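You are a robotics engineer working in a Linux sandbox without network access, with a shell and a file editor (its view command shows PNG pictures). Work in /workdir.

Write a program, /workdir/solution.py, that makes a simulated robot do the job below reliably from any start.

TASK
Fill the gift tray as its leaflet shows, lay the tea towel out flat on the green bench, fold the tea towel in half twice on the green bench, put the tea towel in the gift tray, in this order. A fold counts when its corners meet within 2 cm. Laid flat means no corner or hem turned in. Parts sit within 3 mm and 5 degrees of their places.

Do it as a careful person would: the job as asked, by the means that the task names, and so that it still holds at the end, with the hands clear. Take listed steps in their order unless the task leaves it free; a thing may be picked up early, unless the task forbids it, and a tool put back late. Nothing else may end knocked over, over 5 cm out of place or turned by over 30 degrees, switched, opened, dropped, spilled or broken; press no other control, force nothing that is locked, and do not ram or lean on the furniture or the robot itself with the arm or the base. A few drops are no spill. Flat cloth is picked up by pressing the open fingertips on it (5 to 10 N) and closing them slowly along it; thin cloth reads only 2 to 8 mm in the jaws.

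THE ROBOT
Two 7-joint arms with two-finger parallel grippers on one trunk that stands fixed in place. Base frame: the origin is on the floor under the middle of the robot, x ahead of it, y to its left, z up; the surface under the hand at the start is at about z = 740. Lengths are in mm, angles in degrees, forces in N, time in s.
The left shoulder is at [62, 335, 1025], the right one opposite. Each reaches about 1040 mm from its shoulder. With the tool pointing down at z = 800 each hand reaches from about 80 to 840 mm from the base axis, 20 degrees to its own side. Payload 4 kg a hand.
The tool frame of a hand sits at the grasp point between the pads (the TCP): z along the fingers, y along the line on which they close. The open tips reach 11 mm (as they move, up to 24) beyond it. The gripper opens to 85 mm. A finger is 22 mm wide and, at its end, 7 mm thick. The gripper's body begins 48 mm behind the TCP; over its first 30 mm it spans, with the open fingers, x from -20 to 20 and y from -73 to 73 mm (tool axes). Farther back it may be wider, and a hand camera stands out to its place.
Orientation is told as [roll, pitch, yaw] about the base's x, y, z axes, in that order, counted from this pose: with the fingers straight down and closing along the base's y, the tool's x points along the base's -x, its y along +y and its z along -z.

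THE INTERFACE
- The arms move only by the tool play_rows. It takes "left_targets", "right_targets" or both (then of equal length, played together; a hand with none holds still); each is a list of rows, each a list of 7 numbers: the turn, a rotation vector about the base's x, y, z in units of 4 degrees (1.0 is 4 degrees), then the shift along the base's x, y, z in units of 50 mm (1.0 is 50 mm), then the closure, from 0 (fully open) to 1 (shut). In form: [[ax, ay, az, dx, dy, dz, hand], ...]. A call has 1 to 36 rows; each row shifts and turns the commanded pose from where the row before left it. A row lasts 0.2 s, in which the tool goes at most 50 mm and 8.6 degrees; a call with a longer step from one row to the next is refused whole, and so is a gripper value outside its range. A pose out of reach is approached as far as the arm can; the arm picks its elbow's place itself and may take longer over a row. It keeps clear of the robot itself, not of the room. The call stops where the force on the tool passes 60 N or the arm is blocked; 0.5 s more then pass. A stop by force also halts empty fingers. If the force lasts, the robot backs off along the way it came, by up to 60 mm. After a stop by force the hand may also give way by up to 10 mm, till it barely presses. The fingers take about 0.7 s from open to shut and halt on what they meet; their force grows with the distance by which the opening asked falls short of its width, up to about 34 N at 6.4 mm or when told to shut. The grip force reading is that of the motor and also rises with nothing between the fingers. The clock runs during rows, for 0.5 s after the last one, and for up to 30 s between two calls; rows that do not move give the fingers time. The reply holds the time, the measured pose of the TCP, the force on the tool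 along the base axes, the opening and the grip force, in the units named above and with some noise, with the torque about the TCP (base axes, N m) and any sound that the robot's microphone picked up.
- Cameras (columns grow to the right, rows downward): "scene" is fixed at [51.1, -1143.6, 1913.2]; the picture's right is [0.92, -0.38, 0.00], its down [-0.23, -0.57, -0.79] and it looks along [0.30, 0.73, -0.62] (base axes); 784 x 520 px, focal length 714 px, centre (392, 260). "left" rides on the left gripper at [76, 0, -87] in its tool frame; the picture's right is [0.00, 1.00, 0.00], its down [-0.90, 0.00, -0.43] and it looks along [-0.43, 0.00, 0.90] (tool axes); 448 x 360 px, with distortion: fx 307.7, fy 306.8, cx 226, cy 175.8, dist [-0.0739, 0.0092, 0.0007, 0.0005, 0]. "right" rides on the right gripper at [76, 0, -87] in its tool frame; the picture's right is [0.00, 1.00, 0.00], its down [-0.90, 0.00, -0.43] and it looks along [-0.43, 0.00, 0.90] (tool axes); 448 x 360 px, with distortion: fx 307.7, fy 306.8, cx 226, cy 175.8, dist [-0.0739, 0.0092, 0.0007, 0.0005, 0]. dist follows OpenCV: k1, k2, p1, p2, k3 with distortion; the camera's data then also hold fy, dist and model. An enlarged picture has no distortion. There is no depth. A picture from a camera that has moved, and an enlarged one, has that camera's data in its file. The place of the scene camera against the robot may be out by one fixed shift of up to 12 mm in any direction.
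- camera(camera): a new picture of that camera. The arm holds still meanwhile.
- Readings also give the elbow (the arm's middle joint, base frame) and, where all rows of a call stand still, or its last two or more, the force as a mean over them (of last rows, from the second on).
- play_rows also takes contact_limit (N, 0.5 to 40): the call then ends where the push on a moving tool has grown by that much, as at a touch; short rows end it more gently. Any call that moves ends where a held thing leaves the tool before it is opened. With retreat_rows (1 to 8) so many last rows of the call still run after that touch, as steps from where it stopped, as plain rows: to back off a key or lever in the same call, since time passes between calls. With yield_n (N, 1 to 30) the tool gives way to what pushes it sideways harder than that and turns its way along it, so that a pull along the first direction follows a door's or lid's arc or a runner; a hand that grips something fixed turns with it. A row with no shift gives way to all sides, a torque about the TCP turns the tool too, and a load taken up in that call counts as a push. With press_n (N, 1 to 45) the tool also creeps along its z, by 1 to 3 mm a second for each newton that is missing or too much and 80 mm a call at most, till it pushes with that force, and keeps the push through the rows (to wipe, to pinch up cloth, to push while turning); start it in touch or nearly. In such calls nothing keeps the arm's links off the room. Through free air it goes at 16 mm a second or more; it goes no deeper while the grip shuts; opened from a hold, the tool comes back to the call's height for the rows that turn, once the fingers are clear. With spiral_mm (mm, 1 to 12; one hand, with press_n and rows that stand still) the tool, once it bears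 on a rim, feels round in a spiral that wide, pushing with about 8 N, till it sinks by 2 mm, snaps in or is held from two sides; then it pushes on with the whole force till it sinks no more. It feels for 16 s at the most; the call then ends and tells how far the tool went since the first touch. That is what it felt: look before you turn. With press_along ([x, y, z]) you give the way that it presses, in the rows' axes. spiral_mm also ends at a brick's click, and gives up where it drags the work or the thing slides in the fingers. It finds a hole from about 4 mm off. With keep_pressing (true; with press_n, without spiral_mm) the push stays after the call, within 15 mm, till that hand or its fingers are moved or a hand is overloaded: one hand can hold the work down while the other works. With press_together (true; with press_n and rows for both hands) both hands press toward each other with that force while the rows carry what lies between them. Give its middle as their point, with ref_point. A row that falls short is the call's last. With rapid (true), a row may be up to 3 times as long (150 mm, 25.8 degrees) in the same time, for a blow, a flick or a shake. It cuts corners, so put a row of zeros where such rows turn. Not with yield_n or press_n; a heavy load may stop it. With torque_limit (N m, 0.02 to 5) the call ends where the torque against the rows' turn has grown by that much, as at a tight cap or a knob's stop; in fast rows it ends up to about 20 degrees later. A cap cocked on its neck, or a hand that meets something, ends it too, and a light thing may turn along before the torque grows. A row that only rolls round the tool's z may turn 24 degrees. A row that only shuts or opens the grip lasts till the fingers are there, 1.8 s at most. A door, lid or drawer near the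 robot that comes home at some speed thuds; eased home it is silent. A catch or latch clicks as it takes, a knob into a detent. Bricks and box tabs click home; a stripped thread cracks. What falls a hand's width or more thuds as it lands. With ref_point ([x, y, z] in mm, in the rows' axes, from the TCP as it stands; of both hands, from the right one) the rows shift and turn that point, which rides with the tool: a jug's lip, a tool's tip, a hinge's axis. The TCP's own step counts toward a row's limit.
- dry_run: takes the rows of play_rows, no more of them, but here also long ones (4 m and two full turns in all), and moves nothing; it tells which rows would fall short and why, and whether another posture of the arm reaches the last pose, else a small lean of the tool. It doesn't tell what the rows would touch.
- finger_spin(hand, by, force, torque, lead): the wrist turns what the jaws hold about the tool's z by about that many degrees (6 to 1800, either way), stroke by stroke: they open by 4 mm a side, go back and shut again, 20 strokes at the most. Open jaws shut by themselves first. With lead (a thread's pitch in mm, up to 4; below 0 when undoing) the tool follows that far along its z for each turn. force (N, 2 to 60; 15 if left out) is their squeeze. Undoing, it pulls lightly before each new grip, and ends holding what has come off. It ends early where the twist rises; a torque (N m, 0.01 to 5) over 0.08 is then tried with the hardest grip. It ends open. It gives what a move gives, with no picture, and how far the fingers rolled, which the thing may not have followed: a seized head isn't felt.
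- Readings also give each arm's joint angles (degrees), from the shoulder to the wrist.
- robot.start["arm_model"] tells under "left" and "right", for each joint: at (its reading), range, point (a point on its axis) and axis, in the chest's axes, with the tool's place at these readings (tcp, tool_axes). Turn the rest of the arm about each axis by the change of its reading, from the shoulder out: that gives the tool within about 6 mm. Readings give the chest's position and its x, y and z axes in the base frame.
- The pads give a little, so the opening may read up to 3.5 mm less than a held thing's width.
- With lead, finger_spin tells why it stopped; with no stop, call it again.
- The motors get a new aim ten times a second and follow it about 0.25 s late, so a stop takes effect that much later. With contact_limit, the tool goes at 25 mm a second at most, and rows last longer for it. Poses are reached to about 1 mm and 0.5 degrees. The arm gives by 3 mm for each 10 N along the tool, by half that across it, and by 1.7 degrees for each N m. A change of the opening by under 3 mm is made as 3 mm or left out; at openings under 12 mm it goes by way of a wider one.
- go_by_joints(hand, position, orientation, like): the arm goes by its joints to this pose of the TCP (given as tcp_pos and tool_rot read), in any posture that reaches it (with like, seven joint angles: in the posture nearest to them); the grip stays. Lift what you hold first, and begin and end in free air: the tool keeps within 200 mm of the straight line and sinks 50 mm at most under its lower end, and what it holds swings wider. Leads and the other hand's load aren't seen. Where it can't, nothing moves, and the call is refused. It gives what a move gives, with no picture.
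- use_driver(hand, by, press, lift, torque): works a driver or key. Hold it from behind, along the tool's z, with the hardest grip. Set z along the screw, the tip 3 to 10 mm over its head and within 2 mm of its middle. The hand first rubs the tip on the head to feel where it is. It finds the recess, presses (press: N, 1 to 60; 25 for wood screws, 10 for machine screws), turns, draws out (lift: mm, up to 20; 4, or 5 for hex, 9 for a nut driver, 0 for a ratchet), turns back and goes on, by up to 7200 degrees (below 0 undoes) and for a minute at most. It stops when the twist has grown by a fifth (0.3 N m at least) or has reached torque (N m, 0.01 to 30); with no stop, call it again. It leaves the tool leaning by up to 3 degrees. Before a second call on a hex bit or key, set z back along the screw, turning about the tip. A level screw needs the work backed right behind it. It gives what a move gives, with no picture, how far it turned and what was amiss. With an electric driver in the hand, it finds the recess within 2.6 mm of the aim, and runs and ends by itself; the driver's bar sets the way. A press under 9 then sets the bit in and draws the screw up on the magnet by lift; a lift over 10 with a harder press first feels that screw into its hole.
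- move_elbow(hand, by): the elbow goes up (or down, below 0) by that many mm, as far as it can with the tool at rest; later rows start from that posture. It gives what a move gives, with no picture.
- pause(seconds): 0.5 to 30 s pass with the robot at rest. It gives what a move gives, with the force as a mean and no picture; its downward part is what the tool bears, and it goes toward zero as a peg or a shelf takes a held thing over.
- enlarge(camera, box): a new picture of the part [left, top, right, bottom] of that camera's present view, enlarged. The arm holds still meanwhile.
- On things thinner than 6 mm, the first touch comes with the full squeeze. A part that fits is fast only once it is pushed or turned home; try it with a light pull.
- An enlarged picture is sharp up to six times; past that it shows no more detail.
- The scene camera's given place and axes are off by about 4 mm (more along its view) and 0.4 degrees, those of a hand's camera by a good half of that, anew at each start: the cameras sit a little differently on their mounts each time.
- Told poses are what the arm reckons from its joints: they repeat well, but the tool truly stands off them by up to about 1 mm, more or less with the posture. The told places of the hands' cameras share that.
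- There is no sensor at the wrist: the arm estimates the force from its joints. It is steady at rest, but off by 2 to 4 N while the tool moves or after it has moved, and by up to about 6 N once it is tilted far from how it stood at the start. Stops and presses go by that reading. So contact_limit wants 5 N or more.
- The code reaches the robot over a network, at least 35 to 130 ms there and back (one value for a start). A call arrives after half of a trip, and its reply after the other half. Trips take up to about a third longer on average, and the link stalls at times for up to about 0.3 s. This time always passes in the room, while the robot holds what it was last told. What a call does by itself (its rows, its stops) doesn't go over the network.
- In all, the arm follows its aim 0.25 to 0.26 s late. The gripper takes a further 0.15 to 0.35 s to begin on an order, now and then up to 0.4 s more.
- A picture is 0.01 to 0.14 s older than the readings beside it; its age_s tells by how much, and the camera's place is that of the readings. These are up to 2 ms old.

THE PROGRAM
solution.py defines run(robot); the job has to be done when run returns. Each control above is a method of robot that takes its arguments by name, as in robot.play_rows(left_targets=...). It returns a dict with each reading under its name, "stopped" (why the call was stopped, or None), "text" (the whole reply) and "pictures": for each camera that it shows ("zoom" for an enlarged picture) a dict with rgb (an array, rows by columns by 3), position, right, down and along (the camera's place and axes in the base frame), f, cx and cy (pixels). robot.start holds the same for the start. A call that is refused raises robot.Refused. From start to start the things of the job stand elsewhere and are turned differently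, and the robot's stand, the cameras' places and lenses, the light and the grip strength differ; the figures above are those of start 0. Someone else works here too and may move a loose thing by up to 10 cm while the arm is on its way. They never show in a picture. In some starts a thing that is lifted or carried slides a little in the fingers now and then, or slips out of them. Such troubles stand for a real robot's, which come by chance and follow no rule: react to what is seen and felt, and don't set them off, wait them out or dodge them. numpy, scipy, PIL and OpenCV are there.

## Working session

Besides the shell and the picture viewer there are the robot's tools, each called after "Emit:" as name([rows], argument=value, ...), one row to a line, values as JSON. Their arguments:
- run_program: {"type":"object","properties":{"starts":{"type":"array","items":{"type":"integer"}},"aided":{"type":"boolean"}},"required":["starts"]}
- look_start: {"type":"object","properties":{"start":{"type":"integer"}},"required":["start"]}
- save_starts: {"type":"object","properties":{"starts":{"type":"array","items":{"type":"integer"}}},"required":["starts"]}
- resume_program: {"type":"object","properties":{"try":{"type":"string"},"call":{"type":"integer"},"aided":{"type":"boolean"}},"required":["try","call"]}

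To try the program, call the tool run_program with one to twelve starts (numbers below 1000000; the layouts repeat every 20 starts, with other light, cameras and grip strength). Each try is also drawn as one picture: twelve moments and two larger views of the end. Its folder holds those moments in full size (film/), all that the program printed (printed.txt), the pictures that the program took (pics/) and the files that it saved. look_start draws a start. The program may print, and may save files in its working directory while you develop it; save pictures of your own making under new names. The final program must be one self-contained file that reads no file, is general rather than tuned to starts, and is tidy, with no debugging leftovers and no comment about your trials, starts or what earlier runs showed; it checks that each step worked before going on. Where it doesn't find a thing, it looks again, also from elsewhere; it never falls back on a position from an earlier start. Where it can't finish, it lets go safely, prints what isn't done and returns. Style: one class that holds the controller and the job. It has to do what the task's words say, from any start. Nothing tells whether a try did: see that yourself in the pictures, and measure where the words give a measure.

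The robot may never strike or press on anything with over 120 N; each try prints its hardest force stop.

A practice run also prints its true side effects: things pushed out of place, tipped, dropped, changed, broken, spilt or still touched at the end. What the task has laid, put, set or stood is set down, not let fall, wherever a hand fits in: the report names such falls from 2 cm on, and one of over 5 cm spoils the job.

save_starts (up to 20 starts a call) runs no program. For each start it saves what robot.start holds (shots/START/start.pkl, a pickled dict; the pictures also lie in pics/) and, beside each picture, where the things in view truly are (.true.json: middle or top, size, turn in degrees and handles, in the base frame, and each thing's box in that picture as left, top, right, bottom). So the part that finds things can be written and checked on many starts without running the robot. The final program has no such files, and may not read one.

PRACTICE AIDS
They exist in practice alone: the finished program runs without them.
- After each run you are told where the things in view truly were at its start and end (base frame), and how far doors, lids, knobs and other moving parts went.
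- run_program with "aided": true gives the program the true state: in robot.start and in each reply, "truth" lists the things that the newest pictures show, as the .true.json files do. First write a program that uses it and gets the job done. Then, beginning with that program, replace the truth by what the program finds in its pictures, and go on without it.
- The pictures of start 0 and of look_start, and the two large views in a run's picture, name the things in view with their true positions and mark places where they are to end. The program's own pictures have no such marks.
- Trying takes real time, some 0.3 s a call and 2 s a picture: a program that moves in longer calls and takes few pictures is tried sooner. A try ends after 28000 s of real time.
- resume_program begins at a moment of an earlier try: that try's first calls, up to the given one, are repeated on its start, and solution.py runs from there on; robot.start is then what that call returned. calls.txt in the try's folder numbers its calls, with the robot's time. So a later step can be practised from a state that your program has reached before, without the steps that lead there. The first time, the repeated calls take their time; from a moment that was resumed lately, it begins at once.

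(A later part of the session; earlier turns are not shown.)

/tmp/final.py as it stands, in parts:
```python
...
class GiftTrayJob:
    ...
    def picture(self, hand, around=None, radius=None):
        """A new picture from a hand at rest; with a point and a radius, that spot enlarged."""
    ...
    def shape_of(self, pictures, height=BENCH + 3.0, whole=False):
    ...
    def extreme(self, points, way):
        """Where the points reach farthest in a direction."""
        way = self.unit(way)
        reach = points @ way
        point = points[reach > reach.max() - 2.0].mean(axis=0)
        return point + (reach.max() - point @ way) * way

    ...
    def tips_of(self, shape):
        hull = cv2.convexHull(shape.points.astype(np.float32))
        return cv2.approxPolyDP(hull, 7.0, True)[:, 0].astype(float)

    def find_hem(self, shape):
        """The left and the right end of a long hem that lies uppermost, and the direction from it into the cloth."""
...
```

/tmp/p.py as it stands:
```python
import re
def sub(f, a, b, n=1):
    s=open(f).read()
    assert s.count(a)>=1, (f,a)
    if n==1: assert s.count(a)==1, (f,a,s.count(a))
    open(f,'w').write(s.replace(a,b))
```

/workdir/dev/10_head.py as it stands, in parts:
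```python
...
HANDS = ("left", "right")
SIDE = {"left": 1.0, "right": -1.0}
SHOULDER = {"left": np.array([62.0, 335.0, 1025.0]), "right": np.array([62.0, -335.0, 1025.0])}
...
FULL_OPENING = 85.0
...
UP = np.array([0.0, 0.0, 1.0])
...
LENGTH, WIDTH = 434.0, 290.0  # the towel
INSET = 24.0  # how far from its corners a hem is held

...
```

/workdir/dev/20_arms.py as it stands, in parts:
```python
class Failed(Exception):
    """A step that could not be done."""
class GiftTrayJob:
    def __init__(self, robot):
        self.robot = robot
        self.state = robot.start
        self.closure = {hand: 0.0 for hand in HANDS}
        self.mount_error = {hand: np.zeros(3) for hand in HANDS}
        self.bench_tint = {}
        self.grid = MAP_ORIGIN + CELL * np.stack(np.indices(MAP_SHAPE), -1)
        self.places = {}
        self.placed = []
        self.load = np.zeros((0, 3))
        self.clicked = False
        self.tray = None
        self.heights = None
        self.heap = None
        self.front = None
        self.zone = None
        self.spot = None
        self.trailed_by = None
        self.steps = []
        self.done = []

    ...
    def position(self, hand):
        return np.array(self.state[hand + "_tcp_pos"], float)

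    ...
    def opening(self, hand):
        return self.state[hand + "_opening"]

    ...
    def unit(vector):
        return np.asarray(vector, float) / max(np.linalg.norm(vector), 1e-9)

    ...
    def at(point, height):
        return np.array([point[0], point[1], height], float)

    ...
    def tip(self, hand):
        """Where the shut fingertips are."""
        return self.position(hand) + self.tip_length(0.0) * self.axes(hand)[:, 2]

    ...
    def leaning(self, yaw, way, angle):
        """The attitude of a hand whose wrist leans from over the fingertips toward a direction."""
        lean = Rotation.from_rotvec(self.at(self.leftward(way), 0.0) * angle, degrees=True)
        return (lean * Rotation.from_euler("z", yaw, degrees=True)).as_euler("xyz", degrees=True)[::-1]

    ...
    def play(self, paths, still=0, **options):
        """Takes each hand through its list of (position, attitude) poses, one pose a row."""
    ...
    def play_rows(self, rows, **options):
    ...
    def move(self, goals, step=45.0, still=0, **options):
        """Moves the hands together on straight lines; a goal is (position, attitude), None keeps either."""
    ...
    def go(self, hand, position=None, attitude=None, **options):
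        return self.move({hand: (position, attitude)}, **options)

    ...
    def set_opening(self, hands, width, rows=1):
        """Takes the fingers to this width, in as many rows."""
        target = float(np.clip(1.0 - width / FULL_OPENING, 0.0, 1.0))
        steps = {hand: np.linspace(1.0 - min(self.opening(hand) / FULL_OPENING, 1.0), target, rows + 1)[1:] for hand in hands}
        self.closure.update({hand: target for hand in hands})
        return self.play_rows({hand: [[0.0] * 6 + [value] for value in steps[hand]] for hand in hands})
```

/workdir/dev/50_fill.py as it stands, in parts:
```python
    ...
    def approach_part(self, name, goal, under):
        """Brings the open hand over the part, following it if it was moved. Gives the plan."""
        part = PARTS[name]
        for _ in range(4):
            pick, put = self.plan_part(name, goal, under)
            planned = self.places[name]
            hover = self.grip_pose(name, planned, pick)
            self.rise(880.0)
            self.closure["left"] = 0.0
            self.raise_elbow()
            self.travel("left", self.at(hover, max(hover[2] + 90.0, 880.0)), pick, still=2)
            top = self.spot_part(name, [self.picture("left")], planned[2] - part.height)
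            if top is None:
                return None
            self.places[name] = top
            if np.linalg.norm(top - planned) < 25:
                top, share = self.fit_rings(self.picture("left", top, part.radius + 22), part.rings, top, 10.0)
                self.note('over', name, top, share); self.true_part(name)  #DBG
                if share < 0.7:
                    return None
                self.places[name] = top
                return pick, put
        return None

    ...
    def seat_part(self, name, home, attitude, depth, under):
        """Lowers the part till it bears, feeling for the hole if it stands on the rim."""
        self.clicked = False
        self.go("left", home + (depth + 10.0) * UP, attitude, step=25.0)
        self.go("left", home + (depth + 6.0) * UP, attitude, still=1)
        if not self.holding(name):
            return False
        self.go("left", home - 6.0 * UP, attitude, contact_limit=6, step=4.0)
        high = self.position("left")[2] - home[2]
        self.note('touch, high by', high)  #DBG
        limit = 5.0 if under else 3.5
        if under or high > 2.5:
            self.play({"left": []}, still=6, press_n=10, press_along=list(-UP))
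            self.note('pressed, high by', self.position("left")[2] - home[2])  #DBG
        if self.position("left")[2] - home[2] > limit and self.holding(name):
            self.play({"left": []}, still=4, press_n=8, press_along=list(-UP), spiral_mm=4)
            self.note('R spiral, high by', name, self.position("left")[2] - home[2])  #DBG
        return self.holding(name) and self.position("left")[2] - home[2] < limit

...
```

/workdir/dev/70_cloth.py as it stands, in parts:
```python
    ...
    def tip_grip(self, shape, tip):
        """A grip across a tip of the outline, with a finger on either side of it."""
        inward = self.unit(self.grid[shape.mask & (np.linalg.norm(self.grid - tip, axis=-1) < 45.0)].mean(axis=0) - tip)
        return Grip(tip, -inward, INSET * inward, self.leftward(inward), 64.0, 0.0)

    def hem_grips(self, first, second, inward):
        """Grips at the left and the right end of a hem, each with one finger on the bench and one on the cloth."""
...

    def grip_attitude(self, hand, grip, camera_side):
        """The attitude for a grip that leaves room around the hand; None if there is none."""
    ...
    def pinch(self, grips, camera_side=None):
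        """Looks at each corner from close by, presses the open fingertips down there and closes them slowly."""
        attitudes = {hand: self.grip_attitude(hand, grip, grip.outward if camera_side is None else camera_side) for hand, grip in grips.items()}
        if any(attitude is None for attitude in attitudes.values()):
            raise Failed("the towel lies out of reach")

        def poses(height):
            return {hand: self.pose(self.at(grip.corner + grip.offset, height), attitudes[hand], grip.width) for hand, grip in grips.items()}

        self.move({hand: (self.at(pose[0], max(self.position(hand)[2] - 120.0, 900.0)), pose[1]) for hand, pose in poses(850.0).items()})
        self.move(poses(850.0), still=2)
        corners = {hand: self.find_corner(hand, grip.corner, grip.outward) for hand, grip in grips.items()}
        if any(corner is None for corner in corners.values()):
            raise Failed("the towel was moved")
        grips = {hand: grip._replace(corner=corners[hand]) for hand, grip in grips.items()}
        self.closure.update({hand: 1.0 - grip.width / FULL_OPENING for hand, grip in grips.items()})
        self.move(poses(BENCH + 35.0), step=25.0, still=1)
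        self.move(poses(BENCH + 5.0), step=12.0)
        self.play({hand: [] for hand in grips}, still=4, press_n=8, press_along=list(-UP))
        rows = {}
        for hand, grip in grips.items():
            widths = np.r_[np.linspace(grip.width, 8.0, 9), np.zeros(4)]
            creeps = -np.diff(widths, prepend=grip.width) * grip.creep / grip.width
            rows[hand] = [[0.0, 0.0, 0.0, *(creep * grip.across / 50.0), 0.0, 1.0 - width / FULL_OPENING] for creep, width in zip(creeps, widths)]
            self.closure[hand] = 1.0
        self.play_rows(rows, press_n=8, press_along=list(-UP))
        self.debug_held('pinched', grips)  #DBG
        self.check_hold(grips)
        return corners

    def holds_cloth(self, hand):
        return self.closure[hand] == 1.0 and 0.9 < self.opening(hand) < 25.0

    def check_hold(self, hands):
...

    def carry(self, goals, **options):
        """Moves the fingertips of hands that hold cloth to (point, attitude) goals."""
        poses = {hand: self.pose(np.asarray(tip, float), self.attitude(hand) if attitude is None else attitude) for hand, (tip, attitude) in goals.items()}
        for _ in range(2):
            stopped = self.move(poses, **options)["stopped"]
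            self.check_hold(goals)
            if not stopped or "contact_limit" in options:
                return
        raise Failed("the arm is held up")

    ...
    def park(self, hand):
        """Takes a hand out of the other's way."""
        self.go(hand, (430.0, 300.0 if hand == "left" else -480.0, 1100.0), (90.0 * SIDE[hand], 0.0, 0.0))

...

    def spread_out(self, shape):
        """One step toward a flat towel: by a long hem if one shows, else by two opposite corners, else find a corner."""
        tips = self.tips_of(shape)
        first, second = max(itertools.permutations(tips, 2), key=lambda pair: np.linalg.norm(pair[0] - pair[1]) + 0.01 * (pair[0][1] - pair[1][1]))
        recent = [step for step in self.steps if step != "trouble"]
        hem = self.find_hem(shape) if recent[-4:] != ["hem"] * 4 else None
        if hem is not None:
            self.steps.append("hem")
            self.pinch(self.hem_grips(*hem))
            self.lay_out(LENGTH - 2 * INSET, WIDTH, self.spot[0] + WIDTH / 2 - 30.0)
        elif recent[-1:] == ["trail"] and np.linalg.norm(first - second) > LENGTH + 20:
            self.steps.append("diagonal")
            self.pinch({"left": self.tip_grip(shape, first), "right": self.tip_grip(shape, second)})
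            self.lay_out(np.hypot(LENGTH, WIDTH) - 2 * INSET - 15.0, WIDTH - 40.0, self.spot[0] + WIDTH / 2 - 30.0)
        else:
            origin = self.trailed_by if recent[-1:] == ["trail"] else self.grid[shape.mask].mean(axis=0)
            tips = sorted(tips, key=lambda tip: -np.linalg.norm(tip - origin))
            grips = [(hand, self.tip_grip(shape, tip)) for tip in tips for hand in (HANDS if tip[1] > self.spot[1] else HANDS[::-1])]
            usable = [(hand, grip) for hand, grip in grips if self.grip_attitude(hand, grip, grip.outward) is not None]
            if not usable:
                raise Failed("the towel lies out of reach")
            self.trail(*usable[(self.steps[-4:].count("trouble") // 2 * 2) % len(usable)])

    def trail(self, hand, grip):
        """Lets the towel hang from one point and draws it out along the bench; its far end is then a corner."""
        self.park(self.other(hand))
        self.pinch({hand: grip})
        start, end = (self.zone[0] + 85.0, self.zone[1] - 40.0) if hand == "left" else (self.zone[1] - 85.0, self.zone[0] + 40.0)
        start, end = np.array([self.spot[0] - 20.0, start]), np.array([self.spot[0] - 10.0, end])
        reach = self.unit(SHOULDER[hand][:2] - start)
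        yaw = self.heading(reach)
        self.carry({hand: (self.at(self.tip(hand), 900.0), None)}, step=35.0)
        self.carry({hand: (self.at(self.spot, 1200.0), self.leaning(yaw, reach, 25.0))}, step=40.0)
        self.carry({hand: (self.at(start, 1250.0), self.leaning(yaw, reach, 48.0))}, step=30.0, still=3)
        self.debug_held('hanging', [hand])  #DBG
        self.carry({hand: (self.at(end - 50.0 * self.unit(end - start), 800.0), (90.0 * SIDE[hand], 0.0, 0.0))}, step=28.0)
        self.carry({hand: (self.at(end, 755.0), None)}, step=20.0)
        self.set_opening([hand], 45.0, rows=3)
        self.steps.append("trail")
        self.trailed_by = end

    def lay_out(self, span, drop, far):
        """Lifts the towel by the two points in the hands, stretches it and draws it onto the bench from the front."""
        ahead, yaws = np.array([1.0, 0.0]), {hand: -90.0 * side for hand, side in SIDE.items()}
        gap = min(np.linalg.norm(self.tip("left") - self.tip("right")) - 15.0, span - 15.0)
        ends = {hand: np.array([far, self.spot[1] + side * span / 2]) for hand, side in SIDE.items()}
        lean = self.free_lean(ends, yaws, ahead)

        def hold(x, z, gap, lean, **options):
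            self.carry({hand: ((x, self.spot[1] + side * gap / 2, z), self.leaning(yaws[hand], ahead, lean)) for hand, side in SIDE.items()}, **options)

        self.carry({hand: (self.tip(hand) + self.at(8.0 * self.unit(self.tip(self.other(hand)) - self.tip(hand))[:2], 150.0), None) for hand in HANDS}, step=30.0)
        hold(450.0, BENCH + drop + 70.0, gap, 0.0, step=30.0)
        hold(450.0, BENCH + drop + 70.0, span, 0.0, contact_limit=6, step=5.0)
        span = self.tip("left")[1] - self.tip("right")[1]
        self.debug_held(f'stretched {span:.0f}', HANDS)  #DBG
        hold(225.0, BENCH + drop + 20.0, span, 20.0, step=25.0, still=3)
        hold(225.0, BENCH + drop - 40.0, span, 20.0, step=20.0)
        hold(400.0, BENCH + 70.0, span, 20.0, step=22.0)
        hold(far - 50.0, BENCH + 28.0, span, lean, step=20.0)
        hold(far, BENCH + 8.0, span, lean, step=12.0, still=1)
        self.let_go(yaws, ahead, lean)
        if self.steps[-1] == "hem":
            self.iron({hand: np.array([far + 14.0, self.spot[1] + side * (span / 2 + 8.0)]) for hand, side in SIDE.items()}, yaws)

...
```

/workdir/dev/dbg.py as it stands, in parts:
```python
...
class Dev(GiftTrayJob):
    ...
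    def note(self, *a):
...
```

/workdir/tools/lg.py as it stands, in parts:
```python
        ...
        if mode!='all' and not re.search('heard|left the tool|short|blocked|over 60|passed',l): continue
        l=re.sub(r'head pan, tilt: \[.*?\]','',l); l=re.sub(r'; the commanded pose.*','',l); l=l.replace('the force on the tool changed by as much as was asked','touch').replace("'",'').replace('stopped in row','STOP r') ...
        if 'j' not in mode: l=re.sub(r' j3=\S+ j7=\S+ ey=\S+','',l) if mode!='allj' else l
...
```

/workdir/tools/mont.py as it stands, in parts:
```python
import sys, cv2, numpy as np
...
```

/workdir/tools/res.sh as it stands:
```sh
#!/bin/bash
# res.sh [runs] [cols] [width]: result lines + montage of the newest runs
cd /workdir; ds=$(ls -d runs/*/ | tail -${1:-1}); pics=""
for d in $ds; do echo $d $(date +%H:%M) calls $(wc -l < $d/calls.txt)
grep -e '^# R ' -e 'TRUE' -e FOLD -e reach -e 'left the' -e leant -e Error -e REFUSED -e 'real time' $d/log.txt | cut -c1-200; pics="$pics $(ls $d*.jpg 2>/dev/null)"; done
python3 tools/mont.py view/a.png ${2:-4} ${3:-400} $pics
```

Emit:
resume_program(try="runs/008_start7", call=160, aided=true)

```text
start 7: the program ran to its end; ended at 586 s after 211 calls; force stops 0; side effects: gift towel is still touched; picture: runs/053_start7/film.png
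truly, at the start (base frame, mm): gift tray middle [419.0, 304.0, 755.0], turned -96.0 degrees; candle tin middle [538.0, 96.0, 761.0], turned -69.0 degrees; match jar middle [608.0, 135.0, 769.0], turned -74.0 degrees; beeswax votive middle [452.0, 69.0, 765.0], turned 117.0 degrees; tin lid middle [286.0, 15.0, 746.0], turned -87.0 degrees; jar cork middle [370.0, 39.0, 751.0], turned 32.0 degrees; tea towel middle [380.0, -123.0, 761.0], its own corners [[476.0, -21.0, 751.0], [485.0, -76.0, 746.0], [312.0, -248.0, 741.0], [407.0, -42.0, 762.0]], 21% lying open; green bench top [588.0, -244.0, 740.0], turned -90.0 degrees; gift tray top [422.0, 342.0, 744.0], turned -96.0 degrees; gift tray leaflet middle [761.0, 136.0, 873.0], turned -94.0 degrees
truly, at the end (base frame, mm): gift tray middle [419.0, 304.0, 755.0], turned -96.0 degrees; candle tin middle [491.0, 201.0, 769.0], turned -69.0 degrees; match jar middle [406.0, 209.0, 777.0], turned -74.0 degrees; beeswax votive middle [325.0, 217.0, 773.0], turned 117.0 degrees; tin lid middle [491.0, 201.0, 787.0], turned -87.0 degrees; jar cork middle [406.0, 209.0, 808.0], turned 32.0 degrees; tea towel middle [420.0, -245.0, 753.0], its own corners [[493.0, -117.0, 746.0], [396.0, -104.0, 741.0], [540.0, -210.0, 741.0], [448.0, -434.0, 741.0]], 37% lying open; green bench top [588.0, -244.0, 740.0], turned -90.0 degrees; gift tray top [423.0, 342.0, 744.0], turned -96.0 degrees; yellow t-shirt middle [472.0, -568.0, 775.0], its own corners (two of the hem, then the upper outer ends) [[392.0, -564.0, 743.0], [468.0, -546.0, 742.0], [490.0, -667.0, 741.0], [412.0, -496.0, 743.0]], the middle of its top edge [565.0, -621.0, 742.0], 17% lying open
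trying again: the towel is not in the fingers
trying again: the towel lies out of reach
CRASH ution.py", line 1368, in experiment
    j.pack_towel(); j.rise(1000.0)
    ~~~~~~~~~~~~^^
  File "solution.py", line 1071, in pack_towel
    shape = self.view_towel()
  File "solution.py", line 1365, in view
    if n[0]>9: raise Stop()
               ^^^^^^^^^^^^
<run_path>.experiment.<locals>.Stop
```

```bash
cd /workdir && tools/res.sh 1 5 320 | cut -c1-220; grep -e 'hem?' -e '^# corner' runs/053_start7/log.txt | cut -c1-200
```

```text
runs/053_start7/ 22:43 calls 371
# R zone (np.float64(-468.0), np.float64(144.0)) [ 450. -106.] (np.float64(24.6), np.float64(-106.0))
# R view TRUE [[476,-21,751],[485,-76,746],[312,-248,741],[407,-42,762]] open 0.21 top 806 d [56,228,73,244,280,87]
# R STATE 16 199 folds -1 []
# R pinched 25 [1.9] [[331, -231, 741]] TRUE [[476,-21,751],[485,-76,746],[313,-249,764],[408,-42,762]] open 0.19 top 806 d [56,228,72,245,281,86]
# R hanging 29 [1.9] [[429, 59, 1250]] TRUE [[388,26,782],[412,-61,904],[427,57,1284],[410,90,1015]] open 0.1 top 1284 d [152,272,243,398,504,187]
# R view TRUE [[363,-91,741],[467,-198,741],[440,-403,764],[438,-239,763]] open 0.29 top 778 d [149,164,167,208,322,55]
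# R view TRUE [[363,-91,741],[467,-198,741],[440,-403,764],[438,-239,763]] open 0.29 top 778 d [149,164,167,208,322,55]
# R STATE 50 264 folds -1 ['trail']
# R pinched 59 [10.8] [[361, -118, 742]] TRUE [[364,-93,752],[456,-185,741],[441,-394,763],[431,-232,759]] open 0.27 top 777 d [131,162,154,211,311,56]
# R hanging 63 [3.6] [[430, -383, 1251]] TRUE [[425,-370,1202],[477,-393,1138],[407,-264,836],[417,-385,845]] open 0.09 top 1284 d [86,122,357,336,381,299]
# R view TRUE [[481,43,747],[462,42,760],[423,-111,741],[410,-220,741]] open 0.3 top 796 d [23,110,272,159,165,268]
# R STATE 70 310 folds -1 ['trail', 'trail']
# R pinched 79 [7.6] [[403, -196, 742]] TRUE [[481,43,746],[463,42,761],[423,-112,741],[409,-210,758]] open 0.29 top 796 d [23,100,263,160,166,258]
# R hanging 83 [3.1] [[429, 58, 1250]] TRUE [[368,87,857],[402,54,786],[522,46,1126],[427,56,1271]] open 0.1 top 1278 d [85,174,419,361,313,486]
# R view TRUE [[365,-118,741],[435,-60,746],[438,-290,746],[392,-435,763]] open 0.39 top 781 d [91,153,319,230,187,378]
# R view TRUE [[365,-118,741],[435,-60,746],[438,-290,746],[392,-435,763]] open 0.39 top 781 d [91,153,319,230,187,378]
# R STATE 104 376 folds -1 ['trail', 'trail', 'trail']
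# R pinched 113 [12.0] [[436, -88, 740]] TRUE [[367,-116,741],[429,-69,746],[438,-290,746],[392,-435,763]] open 0.37 top 781 d [78,153,321,221,188,368]
# R hanging 117 [1.9] [[430, -383, 1250]] TRUE [[442,-317,996],[431,-384,1277],[470,-365,880],[352,-304,793]] open 0.14 top 1281 d [289,159,222,399,129,497]
# R view TRUE [[448,-86,771],[474,111,759],[575,-180,741],[349,-209,750]] open 0.54 top 776 d [199,228,159,309,161,344]
# R STATE 124 422 folds -1 ['trail', 'trail', 'trail']
# R pinched 133 [2.4] [[355, -184, 741]] TRUE [[447,-86,773],[474,111,759],[575,-179,741],[350,-202,745]] open 0.53 top 775 d [199,226,154,308,161,337]
# R hanging 137 [2.4] [[431, 59, 1250]] TRUE [[368,40,869],[489,17,762],[433,92,992],[436,65,1264]] open 0.15 top 1267 d [163,273,402,248,149,507]
# R view TRUE [[402,-51,744],[481,14,741],[397,-224,750],[425,-438,772]] open 0.49 top 777 d [102,217,389,253,173,457]
# R STATE 144 464 folds -1 ['trail', 'trail', 'trail']
[152 t475] {'press_n': 8, 'press_along': [np.float64(-0.0), np.float64(-0.0), np.float64(-1.0)]} L p[488.0 -11.2 764.0] a[-83 0 1] F[3.3 -0.9 3.8] o34.0 g0.5 j3=36 j7=-108 ey=42 R p[444.5 -424.5 764.8
# R pinched 154 [34.0, 43.6] [[489, -11, 740], [446, -430, 741]] TRUE [[404,-50,743],[485,5,751],[397,-224,750],[421,-450,767]] open 0.48 top 775 d [98,228,401,245,174,460]
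# R TROUBLE 154 the towel is not in the fingers
# R view TRUE [[398,-104,744],[469,-32,741],[411,-287,742],[395,-458,764]] open 0.47 top 786 d [101,173,355,262,183,433]
# R view TRUE [[398,-104,744],[469,-32,741],[411,-287,742],[395,-458,764]] open 0.47 top 786 d [101,173,355,262,183,433]
# R STATE 172 498 folds -1 ['trail', 'diagonal', 'trouble']
# R pinched 181 [2.4] [[476, -58, 741]] TRUE [[407,-96,741],[473,-47,765],[413,-283,742],[397,-455,766]] open 0.46 top 785 d [86,174,360,245,187,415]
# R hanging 185 [2.4] [[430, -384, 1250]] TRUE [[429,-308,1022],[426,-375,1274],[463,-361,848],[449,-359,764]] open 0.13 top 1274 d [261,85,264,428,185,511]
# R view TRUE [[547,-93,743],[460,149,762],[455,-245,758],[362,-300,742]] open 0.45 top 773 d [258,109,278,394,178,460]
# R STATE 192 546 folds -1 ['diagonal', 'trouble', 'trail']
# R TROUBLE 192 the towel lies out of reach
# R view TRUE [[547,-93,743],[460,149,762],[455,-245,758],[362,-300,742]] open 0.45 top 773 d [258,109,278,394,178,460]
# R STATE 195 548 folds -1 ['trail', 'diagonal', 'trouble']
# R pinched 204 [4.0] [[355, -269, 741]] TRUE [[547,-98,743],[437,134,763],[465,-253,741],[352,-272,741]] open 0.42 top 774 d [258,115,261,389,175,415]
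# R hanging 208 [4.0] [[430, 60, 1249]] TRUE [[484,128,961],[400,16,842],[524,58,1042],[429,57,1246]] open 0.15 top 1285 d [184,225,299,239,114,407]
# real time 1174
# corner [ 314. -250.] [ 312.9 -248.9] true minus seen [[-1.0, 1.0, 1.0], [94.0, 207.0, 22.0]]
# hem? [360. -96.] [ 424. -476.] 385 0.81 0.56 66 107
# hem? [360. -96.] [ 442. -468.] 381 0.72 0.62 60 101
# corner [360. -96.] [362.7 -91.9] true minus seen [[0.0, 1.0, 1.0], [104.0, -106.0, 1.0]]
# corner [ 398. -220.] [ 408.3 -219.4] true minus seen [[2.0, -1.0, 1.0], [15.0, 108.0, 1.0]]
# hem? [440. -62.] [ 396. -488.] 428 0.9 0.71 15 77
# hem? [440. -62.] [ 434. -480.] 418 0.89 0.49 78 123
# hem? [440. -62.] [ 462. -458.] 397 0.96 0.47 63 139
# hem? [ 484. -120.] [ 396. -488.] 378 0.84 0.59 59 125
# corner [440. -62.] [437.2 -62. ] true minus seen [[-2.0, 2.0, 6.0], [-72.0, -56.0, 1.0]]
# hem? [476. 162.] [ 346. -206.] 390 0.91 0.51 23 205
# corner [ 346. -206.] [ 348.7 -206.9] true minus seen [[0.0, -2.0, 10.0], [99.0, 121.0, 31.0]]
# hem? [484.  12.] [ 468. -430.] 442 0.95 0.85 93 152
# hem? [404. -50.] [ 422. -450.] 400 0.98 0.98 26 168
# hem? [404. -50.] [ 450. -456.] 409 0.89 0.99 31 167
# hem? [404. -50.] [ 468. -430.] 385 0.86 0.99 76 166
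# hem? [572. -54.] [ 422. -450.] 423 0.95 0.76 65 159
# hem? [572. -54.] [ 450. -456.] 420 0.99 0.84 70 176
# hem? [572. -54.] [ 468. -430.] 390 1.0 0.87 116 183
# corner [484.  12.] [481.5  13.2] true minus seen [[-1.0, 1.0, 1.0], [-80.0, -64.0, 4.0]]
# corner [ 450. -456.] [ 453.4 -451.4] true minus seen [[-28.0, 13.0, 32.0], [-56.0, 227.0, 10.0]]
# hem? [474. -38.] [ 394. -460.] 430 1.0 0.84 26 106
# hem? [474. -38.] [ 418. -484.] 450 0.96 0.9 45 98
# hem? [474. -38.] [ 454. -468.] 430 0.88 0.67 68 131
# hem? [ 400. -108.] [ 418. -484.] 376 0.99 0.83 41 167
# hem? [566. -92.] [ 394. -460.] 406 0.9 0.66 56 144
# hem? [566. -92.] [ 418. -484.] 419 0.91 0.69 76 150
# hem? [566. -92.] [ 454. -468.] 392 0.99 0.77 98 161
# corner [474. -38.] [468.9 -33. ] true minus seen [[0.0, 1.0, 1.0], [-71.0, -71.0, 4.0]]
# hem? [456. 150.] [ 336. -282.] 448 0.87 0.73 32 181
# hem? [456. 150.] [ 456. -242.] 392 0.91 0.49 15 130
# hem? [418. 122.] [ 336. -282.] 412 0.97 0.68 87 200
# hem? [418. 122.] [ 360. -300.] 426 0.91 0.62 63 189
# hem? [456. 150.] [ 336. -282.] 448 0.87 0.73 31 181
# hem? [456. 150.] [ 458. -238.] 388 0.92 0.49 35 132
# hem? [418. 122.] [ 336. -282.] 412 0.97 0.68 87 200
# hem? [418. 122.] [ 360. -300.] 426 0.9 0.62 60 189
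# corner [ 336. -282.] [ 334.4 -283.6] true minus seen [[28.0, -16.0, 2.0], [121.0, 39.0, 18.0]]
```

View /workdir/view/a.png

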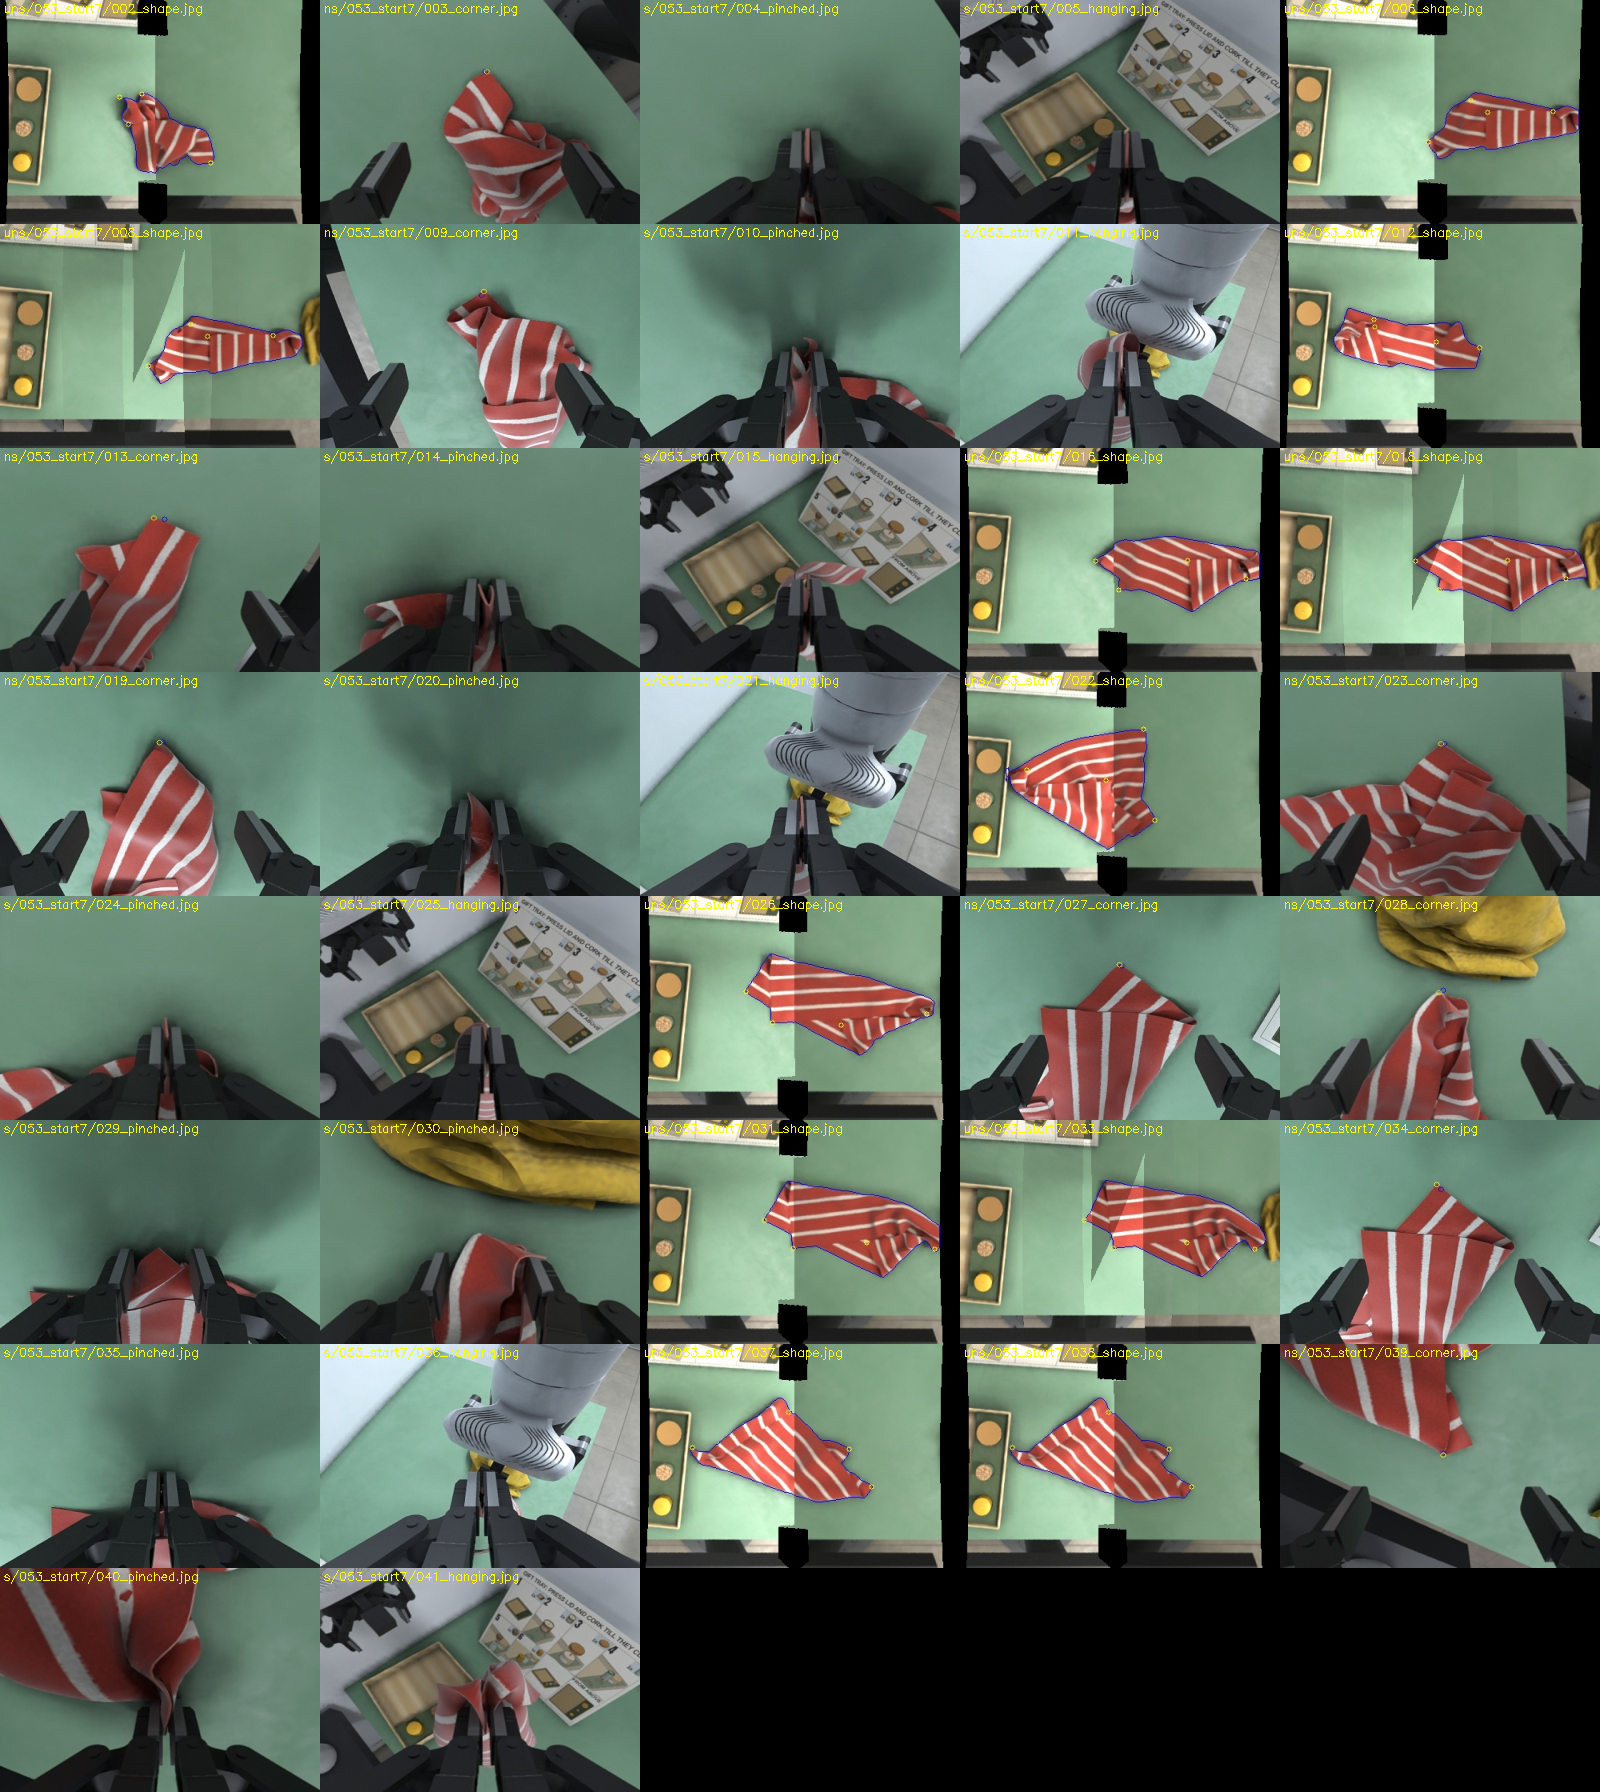

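```bash
cd /workdir && for f in c1 c2 c3 c4; do echo "== $f"; cat exp/$f.py; done; grep -n -A6 '^\[15[0-2] ' runs/053_start7/log.txt | cut -c1-600 | head -8; ls runs | head -30 | tr '\n' ' '
```

```text
== c1
def experiment(j):
    j.rise(1000.0)
    j.move({'left':((450,240,1110),(90,0,0)),'right':((470,-170,1110),(-90,0,0))},still=2)
    j.picture('left'); j.picture('right')
    c=j.snap('start')
    mid=np.array(j.truth['tea towel']['centre'])
    j.go('right',(450,-400,1110),(-90,0,0))
    p=c[0][:2]+18*j.unit(mid[:2]-c[0][:2])
    j.xpinch({'left':(p,j.heading(mid-c[0])-90)})
    j.snap('pinched',('left',))
    j.go('left',j.at(p,900))
    j.snap('pinched',('left',))
    j.go('left',(480,0,1200),(120,0,0))
    j.go('left',(520,0,1380),(120,50,0),still=5)
    j.snap('hang')
    j.go('right',(450,-330,1000),(-90,0,0))
    j.go('right',(480,-300,950),(90,-80,0),still=2)
    j.snap('hang',('right','left'))
    j.note('HANG',j.n)
== c2
def experiment(j):
    j.resume()
    j.go('right',(450,-380,1050),(90,0,0))
    j.go('right',(450,-380,1000),(-90,10,0))
    j.go('left',(480,-200,1290),(120,25,0),still=3)
    j.go('left',(480,120,1000),(90,0,0),step=25)
    j.go('right',(480,-230,960),(-90,20,0),still=2)
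    c=j.snap('tip',('right',))
    u=j.unit(c[0][:2]-c[2][:2])
    j.xpinch({'right':(c[2][:2]+15*u,j.heading(u)-180)})
    j.snap('pinched',('right',))
    j.shift('right',(0,0,120))
    j.move({'left':((540,130,1030),(90,0,0)),'right':((540,-300,1030),(-90,0,0))},still=2)
    j.snap('diag',('right','left'))
    j.move({'left':((540,140,1030),(90,0,0)),'right':((540,-315,1030),(-90,0,0))},still=2)
    j.snap('diag',('scene',),(300,60,700,330))
    j.move({'left':((540,140,990),(90,0,0)),'right':((540,-315,990),(-90,0,0))},step=25)
    j.move({'left':((330,140,790),(90,0,0)),'right':((330,-315,790),(-90,0,0))},step=20)
    j.move({'left':((300,140,770),(90,0,0)),'right':((300,-315,770),(-90,0,0))},step=20)
    j.set_opening(['right'],40)
    j.go('right',(300,-315,900))
    j.go('right',(430,-130,1100),(-90,20,0),still=2)
    c=j.snap('W',('right',))
    j.note('W',j.n)
== c3
def experiment(j):
    j.resume()
    c=j.snap('W',('right',))
    A,B,C,D=c[:,:2]
    u=j.unit(j.unit(A-D)+j.unit(C-D))
    j.xpinch({'right':(D+20*u,j.heading(u)-90+180)})
    j.snap('pinched',('right',))
    j.move({'left':(j.at(j.position('left'),900),None),'right':(j.at(j.position('right'),900),None)})
    j.move({'left':((560,100,1070),(90,0,0)),'right':((560,-260,1070),(-90,0,0))},still=2)
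    j.snap('edge',('scene',),(300,60,700,330))
    j.move({'left':((560,108,1070),(90,0,0)),'right':((560,-268,1070),(-90,0,0))},still=2)
    j.snap('edge',('right',))
    j.move({'left':((560,108,1020),(90,0,0)),'right':((560,-268,1020),(-90,0,0))},step=25)
    j.move({'left':((330,108,790),(90,0,0)),'right':((330,-268,790),(-90,0,0))},step=20)
    j.move({'left':((290,108,772),(90,0,0)),'right':((290,-268,772),(-90,0,0))},step=20)
    j.snap('down',('right','left'))
    j.set_opening(HANDS,45)
    j.rise(900)
    j.move({'left':((430,200,1100),(90,0,0)),'right':((430,-100,1150),(-90,20,0))},still=2)
    c=j.snap('flat',('right',))
    j.note('FLAT',j.n)
    A,B,C,D=c[:,:2]
    f=j.unit(B+C-A-D); e=j.unit(A-D); y=j.heading(f)
    j.xpinch({'left':(A+10*f-16*e,y+90),'right':(D+10*f+16*e,y-90)})
    j.snap('pinched',('right','left'))
    w=np.linalg.norm(B-A); path={'left':[],'right':[]}
    for t in np.linspace(0,1,19)[1:]:
        for h,P,Q in (('left',A+10*f-16*e,B-8*f-16*e),('right',D+10*f+16*e,C-8*f+16*e)):
            s=(1-np.cos(np.pi*t))/2
            path[h].append((j.at(P+(Q-P)*s,768+6*t+0.36*w*np.sin(np.pi*t)),j.attitude(h)))
    j.play(path,still=1)
    j.snap('over',('right','left'))
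    j.set_opening(HANDS,36)
    j.rise(900)
    j.move({'left':((430,200,1100),(90,0,0)),'right':((470,-100,1100),(-90,20,0))},still=2)
    c=j.snap('fold1',('right',))
== c4
def experiment(j):
    j.resume()
    j.set_opening(['left'],40)
    j.rise(900)
    j.move({'left':((430,200,1100),(90,0,0))},still=2)
    c=j.snap('W',('right',))
    A,B,C,D=c[:,:2]
    u=j.unit(j.unit(A-B)+j.unit(C-B)); v=j.unit(j.unit(B-C)+j.unit(D-C))
    j.xpinch({'left':(B+16*u,j.heading(u)-90),'right':(C+16*v,j.heading(v)-90)})
    j.snap('pinched',('right','left'))
    j.move({'left':(j.at(j.position('left'),900),None),'right':(j.at(j.position('right'),900),None)})
    j.move({'left':((560,100,1070),(135,0,0)),'right':((560,-260,1070),(-135,0,0))},still=2)
    j.move({'left':((560,108,1070),(135,0,0)),'right':((560,-268,1070),(-135,0,0))},still=2)
    j.snap('edge',('scene',),(300,60,700,330))
    j.note('EDGE',j.n)
    j.move({'left':((560,108,1020),None),'right':((560,-268,1020),None)},step=25)
    j.move({'left':((330,108,790),None),'right':((330,-268,790),None)},step=20)
    j.move({'left':((290,108,772),None),'right':((290,-268,772),None)},step=20)
    j.snap('down',('right','left'))
    j.set_opening(HANDS,45)
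    j.rise(900)
    j.move({'left':((430,200,1100),(90,0,0)),'right':((430,-100,1150),(-90,20,0))},still=2)
    c=j.snap('flat',('right',))
    j.note('FLAT',j.n)
    B,A,D,C=c[:,:2]
    f=j.unit(B+C-A-D); e=j.unit(A-D); y=j.heading(f)
    j.xpinch({'left':(A+10*f-16*e,y+90),'right':(D+10*f+16*e,y-90)})
    j.snap('pinched',('right','left'))
    j.note('PINCHED',j.n)
    w=np.linalg.norm(B-A); path={'left':[],'right':[]}
    for t in np.linspace(0,1,19)[1:]:
        for h,P,Q in (('left',A+10*f-16*e,B-8*f-16*e),('right',D+10*f+16*e,C-8*f+16*e)):
            s=(1-np.cos(np.pi*t))/2
            path[h].append((j.at(P+(Q-P)*s,768+6*t+0.36*w*np.sin(np.pi*t)),j.attitude(h)))
    j.play(path,still=1)
    j.snap('over',('right','left'))
    j.set_opening(HANDS,36)
    j.rise(900)
    j.move({'left':((430,200,1100),(90,0,0)),'right':((470,-100,1100),(-90,20,0))},still=2)
    c=j.snap('fold1',('right',))
182:[150 t471]  L p[484.6 -10.1 762.9] a[-83 0 0] F[0.4 -1.6 0.4] o64.0 g0.1 j3=36 j7=-108 ey=41 R p[445.5 -424.6 761.9] a[106 14 0] F[-1.3 0.5 0.1] o64.3 g0.1 j3=30 j7=-48 ey=-250 
183:[151 t472] {'press_n': 8, 'press_along': [np.float64(-0.0), np.float64(-0.0), np.float64(-1.0)]} L p[486.0 -10.3 757.9] a[-83 0 1] F[2.0 2.2 9.3] o65.5 g2.4 j3=35 j7=-108 ey=40 R p[445.7 -424.8 759.5] a[106 14 0] F[-0.1 -1.3 8.1] o65.2 g2.0 j3=30 j7=-48 ey=-251 
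184:[152 t475] {'press_n': 8, 'press_along': [np.float64(-0.0), np.float64(-0.0), np.float64(-1.0)]} L p[488.0 -11.2 764.0] a[-83 0 1] F[3.3 -0.9 3.8] o34.0 g0.5 j3=36 j7=-108 ey=42 R p[444.5 -424.5 764.8] a[106 14 0] F[0.7 -0.7 -0.3] o43.6 g0.0 j3=30 j7=-48 ey=-254 stopped in row 5 (right hand): the held thing left the tool; the commanded pose is now the measured one
185-# saved 029_pinched
186-# saved 030_pinched
187-# R pinched 154 [34.0, 43.6] [[489, -11, 740], [446, -430, 741]] TRUE [[404,-50,743],[485,5,751],[397,-224,750],[421,-450,767]] open 0.48 top 775 d [98,228,401,245,174,460]
188-# R TROUBLE 154 the towel is not in the fingers
189-[155 t476]  L p[486.4 -11.3 898.3] a[-83 0 1] F[1.2 0.5 0.8] o0.0 g19.1 j3=41 j7=-114 ey=79 R p[444.6 -424.6 900.0] a[106 14 0] F[0.3 0.2 -0.8] o6.8 g6.7 j3=47 j7=-56 ey=-245 
002_start19 003_start19 004_start19 004_start6 005_start21 005_start22 005_start23 005_start27 005_start29 005_start30 005_start32 005_start35 006_start19 006_start9 007_start19 007_start21 007_start22 007_start9 008_start0 008_start1 008_start13 008_start18 008_start22 008_start3 008_start4 008_start5 008_start7 008_start9 009_start7 010_start7 
```

```bash
cd /workdir && cat > /tmp/a2.py <<'EOF'
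exec(open('/tmp/p.py').read())
f='dev/70_cloth.py'
s=open(f).read()
a=s.index('        self.play({hand: [] for hand in grips}, still=4, press_n=8'); b=s.index('    def holds_cloth')
s=s[:a]+'''        for _ in range(4):
            if self.gather(grips):
                break
        self.debug_held('pinched', grips)  #DBG
        self.check_hold(grips)
        return corners

    def gather(self, grips):
        """Shuts the fingers slowly while they press on the bench. False if a fold that gave way cut this short."""
        self.play({hand: [] for hand in grips}, still=4, press_n=8, press_along=[0.0, 0.0, -1.0])
        rows = {}
        for hand, grip in grips.items():
            start = min(self.opening(hand), grip.width)
            widths = np.r_[np.linspace(start, min(start, 8.0), 9), np.zeros(4)]
            creeps = -np.diff(widths, prepend=start) * grip.creep / grip.width
            rows[hand] = [[0.0, 0.0, 0.0, *(creep * grip.across / 50.0), 0.0, 1.0 - width / FULL_OPENING] for creep, width in zip(creeps, widths)]
            self.closure[hand] = 1.0
        return not self.play_rows(rows, press_n=8, press_along=[0.0, 0.0, -1.0])["stopped"]

'''+s[b:]
a=s.index('    def spread_out'); b=s.index('    def lay_out')
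s=s[:a]+'''    def spread_out(self, shape):
        """One step toward a flat towel: lays it out by a long hem if one shows, else by two opposite corners."""
        recent = [step for step in self.steps if step != "trouble"]
        hem = self.find_hem(shape) if recent[-4:] != ["hem"] * 4 else None
        if hem is not None:
            self.steps.append("hem")
            self.pinch(self.hem_grips(*hem))
            self.lay_out(LENGTH - 2 * INSET, WIDTH, self.spot[0] + WIDTH / 2 - 30.0)
        else:
            self.steps.append("diagonal")
            self.take_diagonal(shape)
            self.lay_out(np.hypot(LENGTH, WIDTH) - 2 * INSET - 15.0, WIDTH - 40.0, self.spot[0] + WIDTH / 2 - 30.0)

    def take_diagonal(self, shape):
        """Passes the towel from hand to hand by its trailing end till the two hold opposite corners."""
        middle = self.grid[shape.mask].mean(axis=0)
        tips = sorted(self.tips_of(shape), key=lambda tip: -np.linalg.norm(tip - middle))
        grips = [(hand, self.tip_grip(shape, tip)) for tip in tips for hand in HANDS[::-1]]
        usable = [(hand, grip) for hand, grip in grips if self.grip_attitude(hand, grip, grip.outward) is not None]
        if not usable:
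            raise Failed("the towel lies out of reach")
        hand, grip = usable[self.steps[-6:].count("trouble") % len(usable)]
        self.park(self.other(hand))
        self.pinch({hand: grip})
        self.carry({hand: (self.at(self.tip(hand), 900.0), None)}, step=35.0)
        for _ in range(4):
            grip = self.trail(hand)
            holder, hand = hand, self.other(hand)
            length = np.linalg.norm(self.pinch({hand: grip})[hand] - self.tip(holder)[:2])
            self.note('R tail at', round(length))  #DBG
            if length > DIAGONAL_TRAIL:
                return
            self.carry({hand: (self.tip(hand) + (0.0, 25.0 * SIDE[holder], 130.0), None)}, step=30.0)
            self.carry({each: ((450.0, self.spot[1] + 125.0 * SIDE[each], height), (-90.0 * SIDE[each], 0.0, 0.0))
                        for each, height in ((holder, 960.0), (hand, 1040.0))}, step=35.0)
            self.set_opening([holder], 60.0, rows=2)
            self.go(holder, self.position(holder) + (0.0, 60.0 * SIDE[holder], 60.0))
            self.park(holder)
        raise Failed("no two opposite corners were found")

    def trail(self, hand):
        """Lets the towel hang from one hand and drags its lowest corner along the bench. Gives the grip for that corner."""
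        side, other = SIDE[hand], self.other(hand)
        start, end = (self.zone[0] + 85.0, self.zone[1] - 25.0) if hand == "left" else (self.zone[1] - 85.0, self.zone[0] + 15.0)
        start, end = np.array([self.spot[0] - 20.0, start]), np.array([self.spot[0] - 10.0, end])
        reach, yaw = self.unit(SHOULDER[hand][:2] - start), -90.0 * side
        lean = np.clip(0.15 * (np.linalg.norm(SHOULDER[hand][:2] - start) - 480.0), 12.0, 50.0)
        self.carry({hand: (self.at(self.spot, 1200.0), self.leaning(yaw, reach, 25.0))}, step=40.0)
        self.carry({hand: (self.at(start, 1255.0), self.leaning(yaw, reach, lean))}, step=30.0, still=3)
        self.debug_held('hanging', [hand])  #DBG
        self.carry({hand: (self.at(end, 1000.0), (yaw, 0.0, 0.0))}, step=26.0)
        self.closure[other] = 0.0
        self.go(other, (450.0, end[1] - 400.0 * side, 1080.0), (-yaw, 8.0, 0.0), still=2)
        shape = self.shape_of([self.picture(other)])
        lying = shape.points[(end[1] - shape.points[:, 1]) * side > 60.0] if shape else []
        if not len(lying):
            raise Failed("the towel's end does not lie on the bench")
        return self.tip_grip(shape, self.extreme(lying, lying[np.argmax(np.linalg.norm(lying - end, axis=1))] - end))

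'''+s[b:]
open(f,'w').write(s)
sub(f,'''        for _ in range(2):
            stopped = self.move(poses''','''        for _ in range(4):
            stopped = self.move(poses''')
sub(f,'''(430.0, 300.0 if hand == "left" else -480.0, 1100.0), (90.0 * SIDE[hand], 0.0, 0.0))''','''(420.0, 290.0, 1100.0) if hand == "left" else (380.0, -620.0, 1100.0), (-90.0 * SIDE[hand], 0.0, 0.0))''')
sub(f,'''        self.carry({hand: (self.tip(hand) + self.at(8.0 * self.unit(self.tip(self.other(hand)) - self.tip(hand))[:2], 150.0), None) for hand in HANDS}, step=30.0)
''','''        tips = {hand: self.tip(hand) for hand in HANDS}
        self.carry({hand: (self.at(tip + 8.0 * self.unit(tips[self.other(hand)] - tip), max(tip[2], 890.0)), None) for hand, tip in tips.items()}, step=30.0)
''')
sub('dev/10_head.py','INSET = 24.0','DIAGONAL_TRAIL = 305.0  # a towel that is dragged by a corner trails at least this far behind the hand\nINSET = 24.0')
sub('dev/20_arms.py','        self.trailed_by = None\n','')
s=open('dev/50_fill.py').read().replace('list(-UP)','[0.0, 0.0, -1.0]'); open('dev/50_fill.py','w').write(s)
sub('exp/all.py','n[0]>12','n[0]>7')
EOF
python3 /tmp/a2.py && python3 tools/build.py all && python3 tools/check.py | head -2
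```

```text
undefined attrs set()
unused methods set()
```

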